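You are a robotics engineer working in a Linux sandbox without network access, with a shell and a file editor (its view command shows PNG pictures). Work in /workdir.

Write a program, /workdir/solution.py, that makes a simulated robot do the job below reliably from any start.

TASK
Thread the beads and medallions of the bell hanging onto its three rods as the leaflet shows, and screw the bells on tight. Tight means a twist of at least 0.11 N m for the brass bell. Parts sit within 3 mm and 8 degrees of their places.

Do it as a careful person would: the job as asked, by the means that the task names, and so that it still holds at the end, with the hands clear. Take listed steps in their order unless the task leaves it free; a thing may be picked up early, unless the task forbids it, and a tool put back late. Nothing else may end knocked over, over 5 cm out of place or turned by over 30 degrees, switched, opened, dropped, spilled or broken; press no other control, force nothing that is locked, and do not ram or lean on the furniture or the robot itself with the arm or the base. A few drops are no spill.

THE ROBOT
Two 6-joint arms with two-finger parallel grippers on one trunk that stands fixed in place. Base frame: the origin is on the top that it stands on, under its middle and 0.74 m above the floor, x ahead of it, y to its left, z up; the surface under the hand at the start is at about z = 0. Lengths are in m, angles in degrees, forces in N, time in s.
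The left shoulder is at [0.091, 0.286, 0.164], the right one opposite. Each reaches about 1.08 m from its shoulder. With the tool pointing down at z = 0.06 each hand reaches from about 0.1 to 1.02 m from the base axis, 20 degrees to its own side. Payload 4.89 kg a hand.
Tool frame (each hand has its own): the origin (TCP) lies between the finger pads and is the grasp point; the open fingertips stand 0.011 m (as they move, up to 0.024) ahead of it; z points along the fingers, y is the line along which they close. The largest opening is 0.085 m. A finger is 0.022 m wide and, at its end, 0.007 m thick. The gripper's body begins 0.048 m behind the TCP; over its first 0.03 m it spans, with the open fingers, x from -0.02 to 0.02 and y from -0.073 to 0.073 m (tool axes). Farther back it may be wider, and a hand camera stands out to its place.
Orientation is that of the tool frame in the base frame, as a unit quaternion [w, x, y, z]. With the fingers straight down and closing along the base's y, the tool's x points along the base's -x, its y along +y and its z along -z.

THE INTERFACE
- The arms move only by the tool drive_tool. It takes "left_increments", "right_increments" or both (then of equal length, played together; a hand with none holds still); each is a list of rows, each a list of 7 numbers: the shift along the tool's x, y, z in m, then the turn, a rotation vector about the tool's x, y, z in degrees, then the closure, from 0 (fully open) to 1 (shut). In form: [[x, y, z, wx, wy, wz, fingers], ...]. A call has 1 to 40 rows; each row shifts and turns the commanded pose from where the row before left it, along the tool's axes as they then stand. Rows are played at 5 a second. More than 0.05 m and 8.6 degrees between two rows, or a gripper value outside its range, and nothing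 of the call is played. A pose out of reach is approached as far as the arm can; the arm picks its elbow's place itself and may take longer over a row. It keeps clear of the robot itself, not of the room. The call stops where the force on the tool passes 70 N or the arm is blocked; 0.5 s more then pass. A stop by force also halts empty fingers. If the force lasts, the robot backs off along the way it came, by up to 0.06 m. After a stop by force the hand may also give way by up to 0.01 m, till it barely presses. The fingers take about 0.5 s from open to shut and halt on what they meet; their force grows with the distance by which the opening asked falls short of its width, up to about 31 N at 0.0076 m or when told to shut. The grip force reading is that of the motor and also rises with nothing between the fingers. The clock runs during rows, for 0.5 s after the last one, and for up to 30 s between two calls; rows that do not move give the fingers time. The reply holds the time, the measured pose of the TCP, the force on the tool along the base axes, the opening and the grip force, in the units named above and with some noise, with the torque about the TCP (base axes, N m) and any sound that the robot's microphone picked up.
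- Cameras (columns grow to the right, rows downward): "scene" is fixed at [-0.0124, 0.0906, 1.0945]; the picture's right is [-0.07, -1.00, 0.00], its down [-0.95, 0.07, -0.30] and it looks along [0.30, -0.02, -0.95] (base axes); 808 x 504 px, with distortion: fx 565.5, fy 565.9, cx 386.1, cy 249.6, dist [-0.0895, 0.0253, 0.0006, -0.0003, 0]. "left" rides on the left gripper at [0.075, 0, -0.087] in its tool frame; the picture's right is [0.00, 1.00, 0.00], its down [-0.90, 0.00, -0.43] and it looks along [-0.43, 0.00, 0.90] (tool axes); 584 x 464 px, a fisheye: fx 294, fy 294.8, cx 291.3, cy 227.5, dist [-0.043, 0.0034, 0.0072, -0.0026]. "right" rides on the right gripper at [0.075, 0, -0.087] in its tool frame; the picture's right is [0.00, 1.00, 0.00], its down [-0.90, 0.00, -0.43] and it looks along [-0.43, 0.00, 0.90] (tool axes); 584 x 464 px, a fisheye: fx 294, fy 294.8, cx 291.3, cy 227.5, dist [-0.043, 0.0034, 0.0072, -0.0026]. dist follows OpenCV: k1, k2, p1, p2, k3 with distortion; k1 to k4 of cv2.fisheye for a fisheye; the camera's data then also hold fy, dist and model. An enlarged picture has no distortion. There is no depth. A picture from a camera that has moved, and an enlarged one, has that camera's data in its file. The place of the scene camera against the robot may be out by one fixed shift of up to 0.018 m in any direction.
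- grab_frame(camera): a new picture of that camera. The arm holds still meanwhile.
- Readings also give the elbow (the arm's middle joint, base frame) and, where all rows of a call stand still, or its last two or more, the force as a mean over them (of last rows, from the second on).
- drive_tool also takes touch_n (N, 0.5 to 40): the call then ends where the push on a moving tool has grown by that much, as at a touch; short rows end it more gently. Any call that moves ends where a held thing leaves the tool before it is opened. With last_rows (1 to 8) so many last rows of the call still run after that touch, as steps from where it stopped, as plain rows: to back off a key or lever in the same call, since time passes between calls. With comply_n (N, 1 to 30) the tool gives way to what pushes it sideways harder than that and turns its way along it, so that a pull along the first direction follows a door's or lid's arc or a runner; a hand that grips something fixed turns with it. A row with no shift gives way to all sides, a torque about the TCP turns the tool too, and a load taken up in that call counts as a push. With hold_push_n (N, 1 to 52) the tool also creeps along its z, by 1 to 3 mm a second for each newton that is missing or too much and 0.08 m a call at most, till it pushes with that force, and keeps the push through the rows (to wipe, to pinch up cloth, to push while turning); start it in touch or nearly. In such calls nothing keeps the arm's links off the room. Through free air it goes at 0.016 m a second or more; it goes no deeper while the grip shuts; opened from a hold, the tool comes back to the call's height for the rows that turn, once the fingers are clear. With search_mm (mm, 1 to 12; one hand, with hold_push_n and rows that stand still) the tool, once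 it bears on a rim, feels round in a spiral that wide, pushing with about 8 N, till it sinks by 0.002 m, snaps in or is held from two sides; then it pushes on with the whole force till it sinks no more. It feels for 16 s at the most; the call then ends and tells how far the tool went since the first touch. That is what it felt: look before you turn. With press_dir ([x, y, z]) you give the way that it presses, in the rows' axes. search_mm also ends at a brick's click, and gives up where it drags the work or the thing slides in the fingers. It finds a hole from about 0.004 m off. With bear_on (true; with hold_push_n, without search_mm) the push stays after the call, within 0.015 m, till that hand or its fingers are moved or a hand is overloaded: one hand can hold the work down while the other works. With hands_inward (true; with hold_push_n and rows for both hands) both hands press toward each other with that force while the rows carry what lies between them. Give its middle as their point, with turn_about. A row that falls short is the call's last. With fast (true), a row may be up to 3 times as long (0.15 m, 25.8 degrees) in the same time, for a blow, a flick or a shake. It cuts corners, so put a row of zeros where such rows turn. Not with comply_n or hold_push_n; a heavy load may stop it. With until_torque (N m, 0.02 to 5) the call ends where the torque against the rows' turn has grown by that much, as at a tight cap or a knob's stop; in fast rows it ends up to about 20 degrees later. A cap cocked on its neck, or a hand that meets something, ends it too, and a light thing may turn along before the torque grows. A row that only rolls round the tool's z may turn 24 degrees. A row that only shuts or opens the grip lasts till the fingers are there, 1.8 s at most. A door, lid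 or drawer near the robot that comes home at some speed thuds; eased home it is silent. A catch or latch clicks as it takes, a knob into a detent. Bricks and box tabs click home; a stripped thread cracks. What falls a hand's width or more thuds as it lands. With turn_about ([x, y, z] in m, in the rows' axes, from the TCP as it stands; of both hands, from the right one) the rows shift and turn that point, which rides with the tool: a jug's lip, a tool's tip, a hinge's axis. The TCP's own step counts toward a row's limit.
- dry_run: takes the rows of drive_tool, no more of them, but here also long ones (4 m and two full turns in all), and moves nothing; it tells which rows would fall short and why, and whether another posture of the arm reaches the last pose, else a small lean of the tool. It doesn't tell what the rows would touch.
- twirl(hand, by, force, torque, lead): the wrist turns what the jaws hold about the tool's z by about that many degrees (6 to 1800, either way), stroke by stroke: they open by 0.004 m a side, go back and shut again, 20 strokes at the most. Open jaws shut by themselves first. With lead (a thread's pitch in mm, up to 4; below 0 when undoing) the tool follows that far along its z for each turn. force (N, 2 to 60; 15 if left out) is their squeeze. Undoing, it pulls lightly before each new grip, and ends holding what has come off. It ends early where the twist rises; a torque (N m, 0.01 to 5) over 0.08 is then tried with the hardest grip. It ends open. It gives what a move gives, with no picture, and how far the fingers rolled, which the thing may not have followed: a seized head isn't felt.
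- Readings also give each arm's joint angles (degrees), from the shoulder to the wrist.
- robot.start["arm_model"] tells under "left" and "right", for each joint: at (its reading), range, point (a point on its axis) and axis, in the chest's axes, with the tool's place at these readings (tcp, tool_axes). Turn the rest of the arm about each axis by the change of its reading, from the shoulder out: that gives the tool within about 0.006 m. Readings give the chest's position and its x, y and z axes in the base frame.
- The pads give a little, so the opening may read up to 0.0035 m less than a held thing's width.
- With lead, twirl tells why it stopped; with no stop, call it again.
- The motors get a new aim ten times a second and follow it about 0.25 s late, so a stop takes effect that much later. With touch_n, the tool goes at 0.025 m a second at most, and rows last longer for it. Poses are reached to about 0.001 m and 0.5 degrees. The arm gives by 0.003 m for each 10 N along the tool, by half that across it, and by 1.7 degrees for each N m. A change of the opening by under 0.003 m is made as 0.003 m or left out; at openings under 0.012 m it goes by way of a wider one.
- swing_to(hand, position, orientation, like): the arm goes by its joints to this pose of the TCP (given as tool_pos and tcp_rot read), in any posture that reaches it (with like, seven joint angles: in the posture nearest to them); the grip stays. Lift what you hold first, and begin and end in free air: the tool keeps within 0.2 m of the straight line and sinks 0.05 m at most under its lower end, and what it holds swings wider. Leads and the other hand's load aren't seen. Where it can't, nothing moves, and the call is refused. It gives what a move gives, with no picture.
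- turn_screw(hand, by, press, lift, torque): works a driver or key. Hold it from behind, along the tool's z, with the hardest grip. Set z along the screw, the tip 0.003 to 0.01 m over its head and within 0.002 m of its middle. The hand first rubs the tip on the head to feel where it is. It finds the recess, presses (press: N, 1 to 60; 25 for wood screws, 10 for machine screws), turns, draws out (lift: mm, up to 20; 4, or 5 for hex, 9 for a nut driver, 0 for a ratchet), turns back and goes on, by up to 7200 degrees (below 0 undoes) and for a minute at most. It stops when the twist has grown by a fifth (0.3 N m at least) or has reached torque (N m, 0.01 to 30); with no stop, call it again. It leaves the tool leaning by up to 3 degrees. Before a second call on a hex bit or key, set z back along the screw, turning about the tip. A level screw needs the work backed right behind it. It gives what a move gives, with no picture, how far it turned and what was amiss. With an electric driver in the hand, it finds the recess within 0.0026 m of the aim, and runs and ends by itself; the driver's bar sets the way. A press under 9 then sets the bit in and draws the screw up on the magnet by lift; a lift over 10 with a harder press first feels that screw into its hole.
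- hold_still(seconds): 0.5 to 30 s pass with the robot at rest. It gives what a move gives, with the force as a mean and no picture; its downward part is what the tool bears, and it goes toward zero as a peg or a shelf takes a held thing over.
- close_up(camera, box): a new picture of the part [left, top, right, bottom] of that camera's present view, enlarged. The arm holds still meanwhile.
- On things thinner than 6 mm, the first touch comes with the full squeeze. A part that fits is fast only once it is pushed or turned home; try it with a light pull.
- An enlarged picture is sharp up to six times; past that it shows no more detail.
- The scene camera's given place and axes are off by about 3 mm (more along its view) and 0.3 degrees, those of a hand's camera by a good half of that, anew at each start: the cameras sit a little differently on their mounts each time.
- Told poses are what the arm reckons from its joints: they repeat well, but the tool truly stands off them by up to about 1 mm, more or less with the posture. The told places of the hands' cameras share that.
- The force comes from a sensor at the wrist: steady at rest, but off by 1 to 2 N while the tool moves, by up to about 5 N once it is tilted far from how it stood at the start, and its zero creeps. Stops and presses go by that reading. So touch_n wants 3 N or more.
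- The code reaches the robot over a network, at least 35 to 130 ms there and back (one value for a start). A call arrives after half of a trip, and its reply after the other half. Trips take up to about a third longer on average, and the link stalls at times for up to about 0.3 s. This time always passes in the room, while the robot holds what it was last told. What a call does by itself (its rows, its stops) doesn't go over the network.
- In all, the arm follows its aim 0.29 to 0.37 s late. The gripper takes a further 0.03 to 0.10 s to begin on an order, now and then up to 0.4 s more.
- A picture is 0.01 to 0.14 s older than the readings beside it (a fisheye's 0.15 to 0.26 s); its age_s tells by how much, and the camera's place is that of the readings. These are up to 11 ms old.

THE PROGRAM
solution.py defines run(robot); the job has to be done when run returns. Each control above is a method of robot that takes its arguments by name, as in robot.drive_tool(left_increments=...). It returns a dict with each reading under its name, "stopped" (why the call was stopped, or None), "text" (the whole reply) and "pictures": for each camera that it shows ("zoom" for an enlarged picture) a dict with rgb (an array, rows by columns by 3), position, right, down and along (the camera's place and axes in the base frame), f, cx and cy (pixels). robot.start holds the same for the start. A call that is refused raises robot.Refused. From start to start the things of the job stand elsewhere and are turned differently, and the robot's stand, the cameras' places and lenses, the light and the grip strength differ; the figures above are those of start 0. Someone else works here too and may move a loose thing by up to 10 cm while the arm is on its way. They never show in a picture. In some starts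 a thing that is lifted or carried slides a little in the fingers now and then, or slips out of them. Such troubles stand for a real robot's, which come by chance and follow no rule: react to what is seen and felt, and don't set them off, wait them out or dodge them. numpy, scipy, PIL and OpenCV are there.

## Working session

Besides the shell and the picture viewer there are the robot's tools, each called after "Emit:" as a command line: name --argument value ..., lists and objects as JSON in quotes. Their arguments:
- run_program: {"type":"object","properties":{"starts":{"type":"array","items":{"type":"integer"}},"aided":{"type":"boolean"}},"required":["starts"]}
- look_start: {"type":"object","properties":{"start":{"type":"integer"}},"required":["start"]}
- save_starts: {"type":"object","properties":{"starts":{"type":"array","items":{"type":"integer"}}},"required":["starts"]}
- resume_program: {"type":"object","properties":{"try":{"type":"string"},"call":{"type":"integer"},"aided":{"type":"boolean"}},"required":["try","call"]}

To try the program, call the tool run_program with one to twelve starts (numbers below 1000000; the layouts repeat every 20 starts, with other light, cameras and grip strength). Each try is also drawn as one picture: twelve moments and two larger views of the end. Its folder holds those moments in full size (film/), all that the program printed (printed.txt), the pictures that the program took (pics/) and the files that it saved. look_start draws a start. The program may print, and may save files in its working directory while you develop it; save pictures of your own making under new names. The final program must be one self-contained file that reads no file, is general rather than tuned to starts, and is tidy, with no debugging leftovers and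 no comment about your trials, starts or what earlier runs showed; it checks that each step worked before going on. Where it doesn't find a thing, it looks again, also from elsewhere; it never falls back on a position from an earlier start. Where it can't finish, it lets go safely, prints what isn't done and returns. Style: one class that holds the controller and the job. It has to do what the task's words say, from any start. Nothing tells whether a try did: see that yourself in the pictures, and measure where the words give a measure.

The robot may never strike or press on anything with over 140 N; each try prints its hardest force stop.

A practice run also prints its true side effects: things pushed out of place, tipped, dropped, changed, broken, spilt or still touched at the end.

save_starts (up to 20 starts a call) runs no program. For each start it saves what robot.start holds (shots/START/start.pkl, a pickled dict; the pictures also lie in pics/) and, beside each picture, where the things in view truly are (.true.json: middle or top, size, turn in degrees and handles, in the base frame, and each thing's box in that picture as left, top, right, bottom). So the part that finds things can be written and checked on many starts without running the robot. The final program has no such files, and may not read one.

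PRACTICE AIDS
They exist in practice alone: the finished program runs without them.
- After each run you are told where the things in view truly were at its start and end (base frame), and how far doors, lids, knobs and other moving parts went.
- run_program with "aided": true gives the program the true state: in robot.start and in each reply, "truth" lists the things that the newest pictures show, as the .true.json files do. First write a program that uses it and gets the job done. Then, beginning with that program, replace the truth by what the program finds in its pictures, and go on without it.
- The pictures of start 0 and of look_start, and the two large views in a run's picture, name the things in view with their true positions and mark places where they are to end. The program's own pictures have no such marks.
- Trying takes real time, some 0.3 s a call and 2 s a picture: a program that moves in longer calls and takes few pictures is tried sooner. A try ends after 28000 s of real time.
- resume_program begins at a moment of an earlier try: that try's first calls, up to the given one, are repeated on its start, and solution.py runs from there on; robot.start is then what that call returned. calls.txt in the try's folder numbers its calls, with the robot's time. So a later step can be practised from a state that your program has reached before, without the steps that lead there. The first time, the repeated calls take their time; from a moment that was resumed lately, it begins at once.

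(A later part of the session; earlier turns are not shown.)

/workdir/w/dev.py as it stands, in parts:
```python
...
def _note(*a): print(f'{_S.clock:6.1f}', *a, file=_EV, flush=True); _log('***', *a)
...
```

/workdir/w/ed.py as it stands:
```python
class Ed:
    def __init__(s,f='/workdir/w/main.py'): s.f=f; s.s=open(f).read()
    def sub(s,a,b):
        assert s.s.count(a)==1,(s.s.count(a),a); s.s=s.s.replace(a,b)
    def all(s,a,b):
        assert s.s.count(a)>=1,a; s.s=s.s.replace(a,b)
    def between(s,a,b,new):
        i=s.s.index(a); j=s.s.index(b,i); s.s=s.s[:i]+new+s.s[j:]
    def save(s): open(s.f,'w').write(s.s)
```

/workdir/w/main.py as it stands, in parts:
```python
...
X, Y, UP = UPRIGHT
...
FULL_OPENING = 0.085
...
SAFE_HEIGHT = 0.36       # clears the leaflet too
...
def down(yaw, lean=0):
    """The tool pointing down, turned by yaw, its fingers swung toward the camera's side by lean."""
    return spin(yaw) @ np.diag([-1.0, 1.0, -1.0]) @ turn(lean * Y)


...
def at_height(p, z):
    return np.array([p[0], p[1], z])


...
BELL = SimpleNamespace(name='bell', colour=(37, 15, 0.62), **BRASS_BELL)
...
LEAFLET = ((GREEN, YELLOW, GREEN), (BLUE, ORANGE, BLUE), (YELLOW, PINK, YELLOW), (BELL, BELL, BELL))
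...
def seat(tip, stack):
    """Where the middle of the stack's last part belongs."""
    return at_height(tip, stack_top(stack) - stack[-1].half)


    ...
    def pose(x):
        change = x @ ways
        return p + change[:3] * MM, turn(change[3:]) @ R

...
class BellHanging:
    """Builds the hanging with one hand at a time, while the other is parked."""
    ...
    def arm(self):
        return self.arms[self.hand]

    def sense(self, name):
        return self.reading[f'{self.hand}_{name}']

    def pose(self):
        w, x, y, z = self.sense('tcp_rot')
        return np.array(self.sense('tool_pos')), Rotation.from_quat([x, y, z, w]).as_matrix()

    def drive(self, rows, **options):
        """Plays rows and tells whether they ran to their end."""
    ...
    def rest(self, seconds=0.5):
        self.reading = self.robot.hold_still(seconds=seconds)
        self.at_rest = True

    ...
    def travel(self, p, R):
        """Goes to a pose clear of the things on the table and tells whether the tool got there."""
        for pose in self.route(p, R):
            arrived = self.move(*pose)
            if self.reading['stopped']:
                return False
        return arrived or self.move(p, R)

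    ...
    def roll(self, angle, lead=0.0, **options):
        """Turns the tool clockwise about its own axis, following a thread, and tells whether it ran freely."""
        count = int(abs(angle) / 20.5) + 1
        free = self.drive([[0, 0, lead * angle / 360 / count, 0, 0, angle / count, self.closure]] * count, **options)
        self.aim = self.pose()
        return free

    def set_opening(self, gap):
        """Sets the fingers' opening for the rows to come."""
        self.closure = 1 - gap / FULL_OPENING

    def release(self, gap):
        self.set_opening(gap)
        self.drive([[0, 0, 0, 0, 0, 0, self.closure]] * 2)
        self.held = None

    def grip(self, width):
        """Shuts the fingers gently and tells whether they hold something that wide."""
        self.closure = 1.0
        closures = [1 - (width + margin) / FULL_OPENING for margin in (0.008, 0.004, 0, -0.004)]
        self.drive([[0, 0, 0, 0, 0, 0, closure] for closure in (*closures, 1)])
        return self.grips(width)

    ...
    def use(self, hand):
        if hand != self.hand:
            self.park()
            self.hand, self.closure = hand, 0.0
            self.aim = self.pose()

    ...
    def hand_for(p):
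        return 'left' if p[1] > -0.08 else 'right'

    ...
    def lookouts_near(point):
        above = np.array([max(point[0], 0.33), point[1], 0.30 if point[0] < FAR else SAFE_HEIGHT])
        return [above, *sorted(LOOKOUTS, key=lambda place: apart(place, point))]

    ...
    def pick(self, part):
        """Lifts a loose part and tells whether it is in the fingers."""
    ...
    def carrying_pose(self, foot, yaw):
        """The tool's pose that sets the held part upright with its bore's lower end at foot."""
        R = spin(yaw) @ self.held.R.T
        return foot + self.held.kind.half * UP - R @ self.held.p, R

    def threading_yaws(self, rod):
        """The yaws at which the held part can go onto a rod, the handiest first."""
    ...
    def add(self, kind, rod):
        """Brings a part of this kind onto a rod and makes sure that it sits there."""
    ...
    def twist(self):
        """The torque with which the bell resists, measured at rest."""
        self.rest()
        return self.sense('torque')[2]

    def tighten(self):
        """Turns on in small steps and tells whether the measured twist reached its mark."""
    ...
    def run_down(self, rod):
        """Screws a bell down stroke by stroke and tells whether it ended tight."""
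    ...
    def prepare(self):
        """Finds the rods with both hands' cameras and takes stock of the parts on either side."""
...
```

View /workdir/w/a.png

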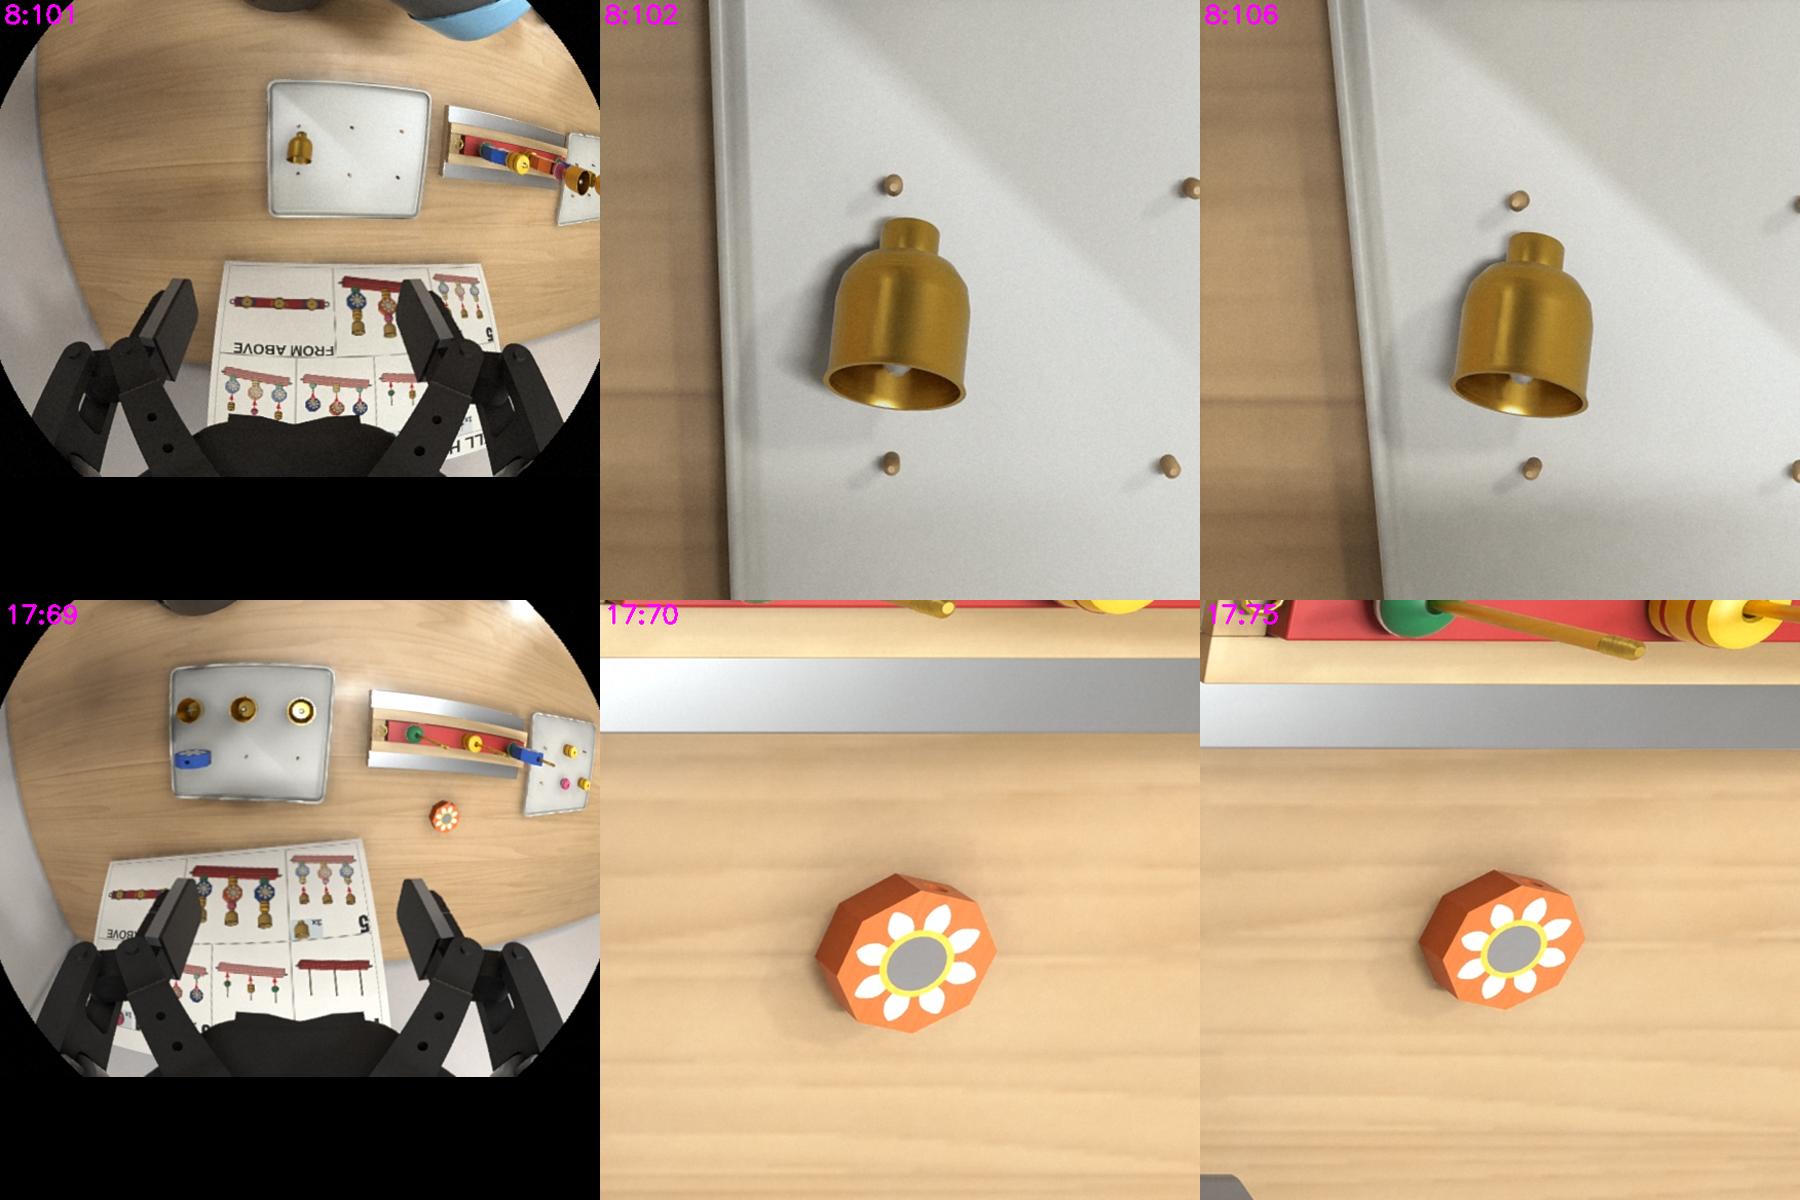

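```bash
cd /workdir && python3 - <<'EOF'
import sys; sys.path.insert(0,'w')
from ed import Ed
e=Ed()
e.sub("BAR_COLOUR = (3, 10, 0.5)","BAR_COLOUR = (0, 13, 0.33)")
e.sub("colour=(47, 11, 0.55)","colour=(53, 15, 0.42)")
e.between("    def twist(self):","    def run_down(",'''    def tighten(self):
        """Turns on in small steps and tells whether the measured twist reached its mark."""
        self.rest()
        idle = self.sense('torque')[2]
        twists = [0, 0]
        if self.grip(BELL.width):
            while min(twists[-2:]) < AIMED_TWIST and len(twists) < 16:
                self.roll(8 if twists[-1] < AIMED_TWIST else 3)
                twists.append(self.sense('torque')[2] - idle)
        self.release(BELL.width + 0.012)
        return sorted(twists)[-2] > TIGHT_TWIST + 0.04

''')
e.sub("TIGHT = 0.20             # N m; 0.11 is the least allowed\n","TIGHT_TWIST = 0.11       # N m\nAIMED_TWIST = 0.21\n")
e.save()
EOF
cat > w/x_drop.py <<'EOF'

def _build(self):
    self.prepare()
    rng = np.random.default_rng(int(abs(self.robot.start['right_tool_pos'][0] * 1e4 + self.robot.start['left_tool_pos'][1] * 1e6)))
    known = []
    def lying(kind):
        key = {'bell': 'brass'}.get(kind.name, kind.name.split()[0])
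        return [t for t in _S.truth if key in t['name']]
    def shot(f, *a):
        v = f(*a); _S.truth = v.picture['truth']; return v
    order = [(k, r) for layer in LEAFLET for r, k in enumerate(layer)]
    for kind, rod in order:
        if len(self.stacks[rod]) < 3 and LEAFLET[len(self.stacks[rod])][rod] is kind and rng.random() < 0.35:
            try: self.add(kind, rod)
            except RuntimeError: pass
            continue
        parts = [p for p in self.loose if p.kind is kind]
        if not parts: continue
        part = parts[0]; self.loose = [p for p in self.loose if p is not part]
        before = {}
        self.use(self.hand_for(part.p))
        if not self.pick(part):
            if self.held: self.release(0.05)
            continue
        mode = rng.choice(['lift', 'mid', 'hover', 'tip'], p=[.2, .25, .3, .25])
        yaw = self.threading_yaws(rod)[0]
        p, R = self.carrying_pose(self.tips[rod] + 0.045 * UP, yaw)
        aside = 0.05 * R[:, 1] * np.sign(R[:, 1] @ (p - self.arm.base)) - 0.015 * at_height(R[:, 0], 0)
        if mode == 'mid':
            rows = self.rows(self.aim, (p + aside, R), 0.04); n = rng.integers(1, len(rows)); self.set_opening(0.06)
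            for r in rows[n:]: r[6] = self.closure
            self.drive(rows); self.aim = self.pose()
        elif mode == 'hover': self.travel(p + aside, R)
        elif mode == 'tip': self.travel(p + aside * rng.uniform(0.05, 0.4), R)
        where = self.pose()[0]
        self.release(0.07); self.rest(3)
        T = {}
        self.set_opening(FULL_OPENING); self.travel(at_height(where, SAFE_HEIGHT), down(0)); shot(self.look)
        T = lying(kind)
        _S.truth = self.robot.grab_frame(camera='scene')['truth']; T += lying(kind)
        old = [p.p for p in self.loose] + [seat(tip, st[:n + 1]) for tip, st in zip(self.tips, self.stacks) for n in range(len(st))] + [c for k, c in known if k is kind]
        T = [t for t in T if all(np.linalg.norm(np.array(t['centre']) - q) > 0.008 for q in old)]
        if not T: _note('DROP', kind.name, mode, where, 'NOT SEEN'); continue
        t = T[0]; c = np.array(t['centre']); known.append((kind, c))
        _note('DROP', kind.name, mode, where, '->', c, 'rel bar', c[:2] - self.tips[1][:2], 'tilt', t['tilt'], 'yaw', t['yaw'], 'pic', _S.n + 1)
        if c[2] < -0.01 or c[0] < 0.1 or c[0] > 0.8: continue
        shot(self.look_from, self.lookouts_near(c + [*rng.normal(0, 0.05, 2), 0])[0]); shot(self.zoom, c + [*rng.normal(0, 0.004, 2), 0], 0.045)
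        if c[0] < 0.38 or c[1] > 0.05:
            near_bar = abs(c[0] - self.tips[1][0]) < 0.1 and abs(c[1] - self.tips[1][1]) < 0.18
            self.set_opening(0.05)
            self.travel(at_height(c, 0.2 if near_bar else c[2] + 0.09), down(rng.uniform(-60, 60))); shot(self.zoom, c, 0.04)
    _S.truth = self.robot.grab_frame(camera='scene')['truth']
BellHanging.build = _build
BellHanging.report = lambda self: None
EOF
cat w/main.py w/dev.py w/x_drop.py > solution.py
```

```text
(no output)
```

Emit:
run_program --starts '[12,6,1,2,4,5,7,9]' --aided true

```text
start 12: the program ran to its end; ended at 484 s after 439 calls; force stops 0; side effects: none; picture: runs/015_start12/film.png
truly, at the start (base frame, m): green round bead middle [0.279, 0.271, 0.015], turned -92.0 degrees; blue mirror medallion middle [0.348, -0.337, 0.027], turned -85.0 degrees; yellow barrel bead middle [0.341, 0.269, 0.018], turned -92.0 degrees; yellow barrel bead middle [0.277, 0.205, 0.018], turned -92.0 degrees; orange mirror medallion middle [0.343, -0.271, 0.027], turned -85.0 degrees; pink round bead middle [0.339, 0.203, 0.015], turned -92.0 degrees; green round bead middle [0.275, 0.139, 0.015], turned -92.0 degrees; blue mirror medallion middle [0.353, -0.403, 0.027], turned -85.0 degrees; yellow barrel bead middle [0.337, 0.137, 0.018], turned -92.0 degrees; brass bell middle [0.281, -0.276, 0.024], turned -85.0 degrees; brass bell middle [0.286, -0.342, 0.024], turned -85.0 degrees; brass bell middle [0.291, -0.408, 0.024], turned -85.0 degrees; bell hanging leaflet middle [0.58, -0.311, 0.133], turned -100.0 degrees; hanger bar middle [0.295, -0.08, 0.076], turned -90.0 degrees; bead bar holder middle [0.295, -0.08, 0.014], turned -90.0 degrees; bead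 tray middle [0.308, 0.204, 0.007], turned -92.0 degrees
truly, at the end (base frame, m): green round bead middle [0.296, -0.16, 0.049], turned -94.0 degrees; blue mirror medallion middle [0.407, -0.023, 0.008], turned -50.0 degrees; yellow barrel bead middle [0.401, 0.083, 0.011], turned 15.0 degrees; yellow barrel bead middle [0.095, 0.09, 0.011], turned -16.0 degrees; orange mirror medallion middle [0.343, -0.223, 0.032], turned -89.0 degrees; pink round bead middle [0.452, -0.1, 0.011], turned 146.0 degrees; green round bead middle [0.296, 0.0, 0.049], turned -104.0 degrees; blue mirror medallion middle [0.369, -0.143, 0.008], turned -87.0 degrees; yellow barrel bead middle [0.248, -0.336, 0.016], turned 2.0 degrees; brass bell middle [0.327, -0.329, 0.019], turned -54.0 degrees; brass bell middle [0.336, -0.012, 0.032], turned -76.0 degrees; brass bell middle [0.469, 0.265, 0.018], turned 11.0 degrees

start 6: the program ran to its end; ended at 478 s after 426 calls; force stops 0; side effects: none; picture: runs/015_start6/film.png
truly, at the start (base frame, m): green round bead middle [0.219, 0.312, 0.015], turned -87.0 degrees; blue mirror medallion middle [0.289, -0.291, 0.027], turned -93.0 degrees; yellow barrel bead middle [0.281, 0.315, 0.018], turned -87.0 degrees; yellow barrel bead middle [0.222, 0.246, 0.018], turned -87.0 degrees; orange mirror medallion middle [0.293, -0.226, 0.027], turned -93.0 degrees; pink round bead middle [0.284, 0.249, 0.015], turned -87.0 degrees; green round bead middle [0.225, 0.18, 0.015], turned -87.0 degrees; blue mirror medallion middle [0.286, -0.357, 0.027], turned -93.0 degrees; yellow barrel bead middle [0.287, 0.183, 0.018], turned -87.0 degrees; brass bell middle [0.231, -0.222, 0.024], turned -93.0 degrees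; brass bell middle [0.228, -0.288, 0.024], turned -93.0 degrees; brass bell middle [0.224, -0.354, 0.024], turned -93.0 degrees; hanger bar middle [0.245, -0.03, 0.076], turned -90.0 degrees; bead bar holder middle [0.245, -0.03, 0.014], turned -90.0 degrees; bead tray middle [0.253, 0.248, 0.007], turned -87.0 degrees; bell hanging leaflet middle [0.532, -0.325, 0.133], turned -90.0 degrees
truly, at the end (base frame, m): green round bead middle [0.239, 0.108, 0.011], turned -19.0 degrees; blue mirror medallion middle [0.245, 0.051, 0.081], turned -90.0 degrees; yellow barrel bead middle [0.278, 0.229, 0.018], turned -85.0 degrees; yellow barrel bead middle [0.369, 0.175, 0.011], turned -92.0 degrees; orange mirror medallion middle [0.544, -0.031, 0.008], turned -154.0 degrees; pink round bead middle [0.284, 0.25, 0.015], turned -87.0 degrees; blue mirror medallion middle [0.382, -0.103, 0.008], turned -68.0 degrees; yellow barrel bead middle [0.275, -0.171, 0.011], turned 17.0 degrees; brass bell middle [0.229, -0.225, 0.024], turned -108.0 degrees; brass bell middle [0.263, -0.269, 0.019], turned -81.0 degrees; brass bell middle [0.152, 0.111, 0.014], turned -23.0 degrees

start 1: the program ran to its end; ended at 453 s after 403 calls; force stops 0; side effects: none; picture: runs/015_start1/film.png
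truly, at the start (base frame, m): green round bead middle [0.268, 0.158, 0.015], turned -87.0 degrees; blue mirror medallion middle [0.334, -0.449, 0.027], turned -93.0 degrees; yellow barrel bead middle [0.33, 0.162, 0.018], turned -87.0 degrees; yellow barrel bead middle [0.271, 0.093, 0.018], turned -87.0 degrees; orange mirror medallion middle [0.337, -0.383, 0.027], turned -93.0 degrees; pink round bead middle [0.333, 0.096, 0.015], turned -87.0 degrees; green round bead middle [0.275, 0.027, 0.015], turned -87.0 degrees; blue mirror medallion middle [0.33, -0.515, 0.027], turned -93.0 degrees; yellow barrel bead middle [0.337, 0.03, 0.018], turned -87.0 degrees; brass bell middle [0.275, -0.38, 0.024], turned -93.0 degrees; brass bell middle [0.272, -0.446, 0.024], turned -93.0 degrees; brass bell middle [0.269, -0.512, 0.024], turned -93.0 degrees; bead tray middle [0.302, 0.094, 0.007], turned -87.0 degrees
truly, at the end (base frame, m): green round bead middle [0.366, -0.326, 0.011], turned 143.0 degrees; blue mirror medallion middle [0.534, -0.217, 0.011], turned 103.0 degrees; yellow barrel bead middle [0.329, 0.162, 0.018], turned -78.0 degrees; yellow barrel bead middle [0.327, -0.373, 0.016], turned -14.0 degrees; orange mirror medallion middle [0.295, -0.179, 0.087], turned -90.0 degrees; pink round bead middle [0.396, -0.325, 0.011], turned -49.0 degrees; green round bead middle [0.303, -0.534, 0.016], turned -47.0 degrees; blue mirror medallion middle [0.419, -0.3, 0.008], turned -121.0 degrees; yellow barrel bead middle [0.295, -0.18, 0.052], turned -83.0 degrees; brass bell middle [0.277, -0.379, 0.024], turned -92.0 degrees; brass bell middle [0.298, -0.038, 0.014], turned -99.0 degrees; brass bell middle [0.299, -0.418, 0.019], turned -148.0 degrees

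start 2: the program ran to its end; ended at 446 s after 410 calls; force stops 0; side effects: none; picture: runs/015_start2/film.png
truly, at the start (base frame, m): green round bead middle [0.235, 0.249, 0.015], turned -87.0 degrees; blue mirror medallion middle [0.294, -0.356, 0.027], turned -93.0 degrees; yellow barrel bead middle [0.296, 0.252, 0.018], turned -87.0 degrees; yellow barrel bead middle [0.238, 0.183, 0.018], turned -87.0 degrees; orange mirror medallion middle [0.297, -0.29, 0.027], turned -93.0 degrees; pink round bead middle [0.3, 0.186, 0.015], turned -87.0 degrees; green round bead middle [0.241, 0.117, 0.015], turned -87.0 degrees; blue mirror medallion middle [0.291, -0.422, 0.027], turned -93.0 degrees; yellow barrel bead middle [0.303, 0.12, 0.018], turned -87.0 degrees; brass bell middle [0.235, -0.287, 0.024], turned -93.0 degrees; brass bell middle [0.232, -0.353, 0.024], turned -93.0 degrees; brass bell middle [0.229, -0.419, 0.024], turned -93.0 degrees; bell hanging leaflet middle [0.535, -0.346, 0.133], turned -83.0 degrees; hanger bar middle [0.245, -0.08, 0.076], turned -90.0 degrees
truly, at the end (base frame, m): green round bead middle [0.234, 0.249, 0.015], turned -76.0 degrees; blue mirror medallion middle [0.388, -0.072, 0.008], turned -18.0 degrees; yellow barrel bead middle [0.228, 0.214, 0.016], turned 159.0 degrees; yellow barrel bead middle [0.238, 0.183, 0.018], turned -87.0 degrees; orange mirror medallion middle [0.297, -0.291, 0.027], turned -92.0 degrees; pink round bead middle [0.272, -0.303, 0.016], turned 166.0 degrees; green round bead middle [0.244, 0.0, 0.049], turned -82.0 degrees; blue mirror medallion middle [0.294, -0.296, 0.071], turned -89.0 degrees; yellow barrel bead middle [0.245, -0.08, 0.052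], turned -53.0 degrees; brass bell middle [0.33, -0.046, 0.014], turned 156.0 degrees; brass bell middle [0.257, 0.067, 0.017], turned -1.0 degrees; brass bell middle [0.348, -0.242, 0.017], turned -169.0 degrees

start 4: the program ran to its end; ended at 460 s after 425 calls; force stops 0; side effects: none; picture: runs/015_start4/film.png
truly, at the start (base frame, m): green round bead middle [0.281, 0.224, 0.015], turned -92.0 degrees; blue mirror medallion middle [0.35, -0.401, 0.027], turned -97.0 degrees; yellow barrel bead middle [0.343, 0.222, 0.018], turned -92.0 degrees; yellow barrel bead middle [0.279, 0.158, 0.018], turned -92.0 degrees; orange mirror medallion middle [0.358, -0.335, 0.027], turned -97.0 degrees; pink round bead middle [0.341, 0.156, 0.015], turned -92.0 degrees; green round bead middle [0.277, 0.092, 0.015], turned -92.0 degrees; blue mirror medallion middle [0.342, -0.466, 0.027], turned -97.0 degrees; yellow barrel bead middle [0.339, 0.09, 0.018], turned -92.0 degrees; brass bell middle [0.297, -0.328, 0.024], turned -97.0 degrees; brass bell middle [0.289, -0.393, 0.024], turned -97.0 degrees; brass bell middle [0.281, -0.459, 0.024], turned -97.0 degrees; bell hanging leaflet middle [0.569, -0.444, 0.133], turned -94.0 degrees
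truly, at the end (base frame, m): green round bead middle [0.28, 0.225, 0.015], turned -97.0 degrees; blue mirror medallion middle [0.377, -0.195, 0.008], turned -90.0 degrees; yellow barrel bead middle [0.612, 0.065, 0.011], turned 88.0 degrees; yellow barrel bead middle [0.445, -0.308, 0.011], turned 112.0 degrees; orange mirror medallion middle [0.295, -0.129, 0.087], turned -91.0 degrees; pink round bead middle [0.356, -0.146, 0.011], turned 67.0 degrees; green round bead middle [0.295, -0.05, 0.049], turned -95.0 degrees; blue mirror medallion middle [0.342, -0.466, 0.027], turned -97.0 degrees; yellow barrel bead middle [0.295, -0.13, 0.052], turned -93.0 degrees; brass bell middle [0.434, -0.226, 0.014], turned 109.0 degrees; brass bell middle [0.412, -0.032, 0.014], turned 114.0 degrees; brass bell middle [0.358, -0.03, 0.019], turned -108.0 degrees

start 5: the program ran to its end; ended at 488 s after 421 calls; force stops 0; side effects: none; picture: runs/015_start5/film.png
truly, at the start (base frame, m): green round bead middle [0.291, 0.267, 0.015], turned -95.0 degrees; blue mirror medallion middle [0.341, -0.35, 0.027], turned -90.0 degrees; yellow barrel bead middle [0.353, 0.261, 0.018], turned -95.0 degrees; yellow barrel bead middle [0.285, 0.201, 0.018], turned -95.0 degrees; orange mirror medallion middle [0.341, -0.284, 0.027], turned -90.0 degrees; pink round bead middle [0.347, 0.196, 0.015], turned -95.0 degrees; green round bead middle [0.279, 0.135, 0.015], turned -95.0 degrees; blue mirror medallion middle [0.341, -0.416, 0.027], turned -90.0 degrees; yellow barrel bead middle [0.341, 0.13, 0.018], turned -95.0 degrees; brass bell middle [0.279, -0.284, 0.024], turned -90.0 degrees; brass bell middle [0.279, -0.35, 0.024], turned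 -90.0 degrees; brass bell middle [0.279, -0.416, 0.024], turned -90.0 degrees; bell hanging leaflet middle [0.598, -0.356, 0.133], turned -94.0 degrees; hanger bar middle [0.295, -0.08, 0.076], turned -90.0 degrees; bead bar holder middle [0.295, -0.08, 0.014], turned -90.0 degrees; bead tray middle [0.316, 0.198, 0.007], turned -95.0 degrees
truly, at the end (base frame, m): green round bead middle [0.39, -0.108, 0.011], turned -45.0 degrees; blue mirror medallion middle [0.369, -0.171, 0.008], turned -135.0 degrees; yellow barrel bead middle [0.371, 0.19, 0.016], turned 128.0 degrees; yellow barrel bead middle [0.285, 0.203, 0.018], turned -112.0 degrees; orange mirror medallion middle [0.641, 0.023, 0.022], turned -2.0 degrees; pink round bead middle [-0.016, -0.288, 0.011], turned 157.0 degrees; green round bead middle [0.295, 0.0, 0.049], turned -103.0 degrees; blue mirror medallion middle [0.384, -0.296, 0.018], turned 145.0 degrees; yellow barrel bead middle [0.34, 0.131, 0.018], turned -105.0 degrees; brass bell middle [0.367, -0.051, 0.014], turned 70.0 degrees; brass bell middle [0.393, -0.036, 0.015], turned 46.0 degrees; brass bell middle [0.378, 0.005, 0.014], turned -12.0 degrees

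start 7: the program ran to its end; ended at 464 s after 423 calls; force stops 0; side effects: none; picture: runs/015_start7/film.png
truly, at the start (base frame, m): green round bead middle [0.272, 0.207, 0.015], turned -85.0 degrees; blue mirror medallion middle [0.341, -0.411, 0.027], turned -102.0 degrees; yellow barrel bead middle [0.334, 0.213, 0.018], turned -85.0 degrees; yellow barrel bead middle [0.278, 0.142, 0.018], turned -85.0 degrees; orange mirror medallion middle [0.354, -0.347, 0.027], turned -102.0 degrees; pink round bead middle [0.34, 0.147, 0.015], turned -85.0 degrees; green round bead middle [0.284, 0.076, 0.015], turned -85.0 degrees; blue mirror medallion middle [0.327, -0.476, 0.027], turned -102.0 degrees; yellow barrel bead middle [0.346, 0.082, 0.018], turned -85.0 degrees; brass bell middle [0.293, -0.334, 0.024], turned -102.0 degrees; brass bell middle [0.28, -0.399, 0.024], turned -102.0 degrees; brass bell middle [0.267, -0.464, 0.024], turned -102.0 degrees; bell hanging leaflet middle [0.542, -0.429, 0.133], turned -90.0 degrees; bell tray middle [0.31, -0.405, 0.007], turned -102.0 degrees; hanger bar middle [0.295, -0.13, 0.076], turned -90.0 degrees; bead bar holder middle [0.295, -0.13, 0.014], turned -90.0 degrees
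truly, at the end (base frame, m): green round bead middle [0.295, -0.21, 0.049], turned -78.0 degrees; blue mirror medallion middle [0.296, -0.21, 0.081], turned -90.0 degrees; yellow barrel bead middle [0.421, -0.205, 0.011], turned 175.0 degrees; yellow barrel bead middle [0.365, -0.202, 0.013], turned -54.0 degrees; orange mirror medallion middle [0.371, -0.241, 0.008], turned -20.0 degrees; pink round bead middle [0.34, 0.147, 0.015], turned -67.0 degrees; green round bead middle [0.284, 0.076, 0.015], turned -68.0 degrees; blue mirror medallion middle [0.337, -0.248, 0.039], turned -96.0 degrees; yellow barrel bead middle [0.346, 0.082, 0.018], turned -72.0 degrees; brass bell middle [0.382, -0.065, 0.018], turned -107.0 degrees; brass bell middle [0.26, -0.409, 0.019], turned -88.0 degrees; brass bell middle [0.363, -0.15, 0.014], turned 11.0 degrees

start 9: the program ran to its end; ended at 477 s after 410 calls; force stops 0; side effects: none; picture: runs/015_start9/film.png
truly, at the start (base frame, m): green round bead middle [0.276, 0.245, 0.015], turned -91.0 degrees; blue mirror medallion middle [0.348, -0.341, 0.027], turned -88.0 degrees; yellow barrel bead middle [0.338, 0.244, 0.018], turned -91.0 degrees; yellow barrel bead middle [0.275, 0.179, 0.018], turned -91.0 degrees; orange mirror medallion middle [0.346, -0.275, 0.027], turned -88.0 degrees; pink round bead middle [0.337, 0.178, 0.015], turned -91.0 degrees; green round bead middle [0.274, 0.113, 0.015], turned -91.0 degrees; blue mirror medallion middle [0.351, -0.406, 0.027], turned -88.0 degrees; yellow barrel bead middle [0.336, 0.112, 0.018], turned -91.0 degrees; brass bell middle [0.284, -0.277, 0.024], turned -88.0 degrees; brass bell middle [0.286, -0.343, 0.024], turned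 -88.0 degrees; brass bell middle [0.289, -0.409, 0.024], turned -88.0 degrees; bell hanging leaflet middle [0.595, -0.36, 0.133], turned -97.0 degrees; hanger bar middle [0.295, -0.08, 0.076], turned -90.0 degrees; bead bar holder middle [0.295, -0.08, 0.014], turned -90.0 degrees; bell tray middle [0.317, -0.342, 0.007], turned -88.0 degrees
truly, at the end (base frame, m): green round bead middle [0.328, 0.269, 0.016], turned 36.0 degrees; blue mirror medallion middle [0.424, -0.153, 0.008], turned -90.0 degrees; yellow barrel bead middle [0.337, 0.204, 0.018], turned -94.0 degrees; yellow barrel bead middle [0.309, -0.273, 0.016], turned 173.0 degrees; orange mirror medallion middle [0.346, -0.274, 0.027], turned -88.0 degrees; pink round bead middle [0.337, 0.178, 0.015], turned -91.0 degrees; green round bead middle [0.295, 0.0, 0.049], turned -92.0 degrees; blue mirror medallion middle [0.414, -0.263, 0.017], turned -88.0 degrees; yellow barrel bead middle [0.337, 0.112, 0.018], turned -100.0 degrees; brass bell middle [0.24, -0.307, 0.02], turned 91.0 degrees; brass bell middle [0.31, 0.109, 0.023], turned 81.0 degrees; brass bell middle [0.418, 0.242, 0.014], turned -130.0 degrees
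```

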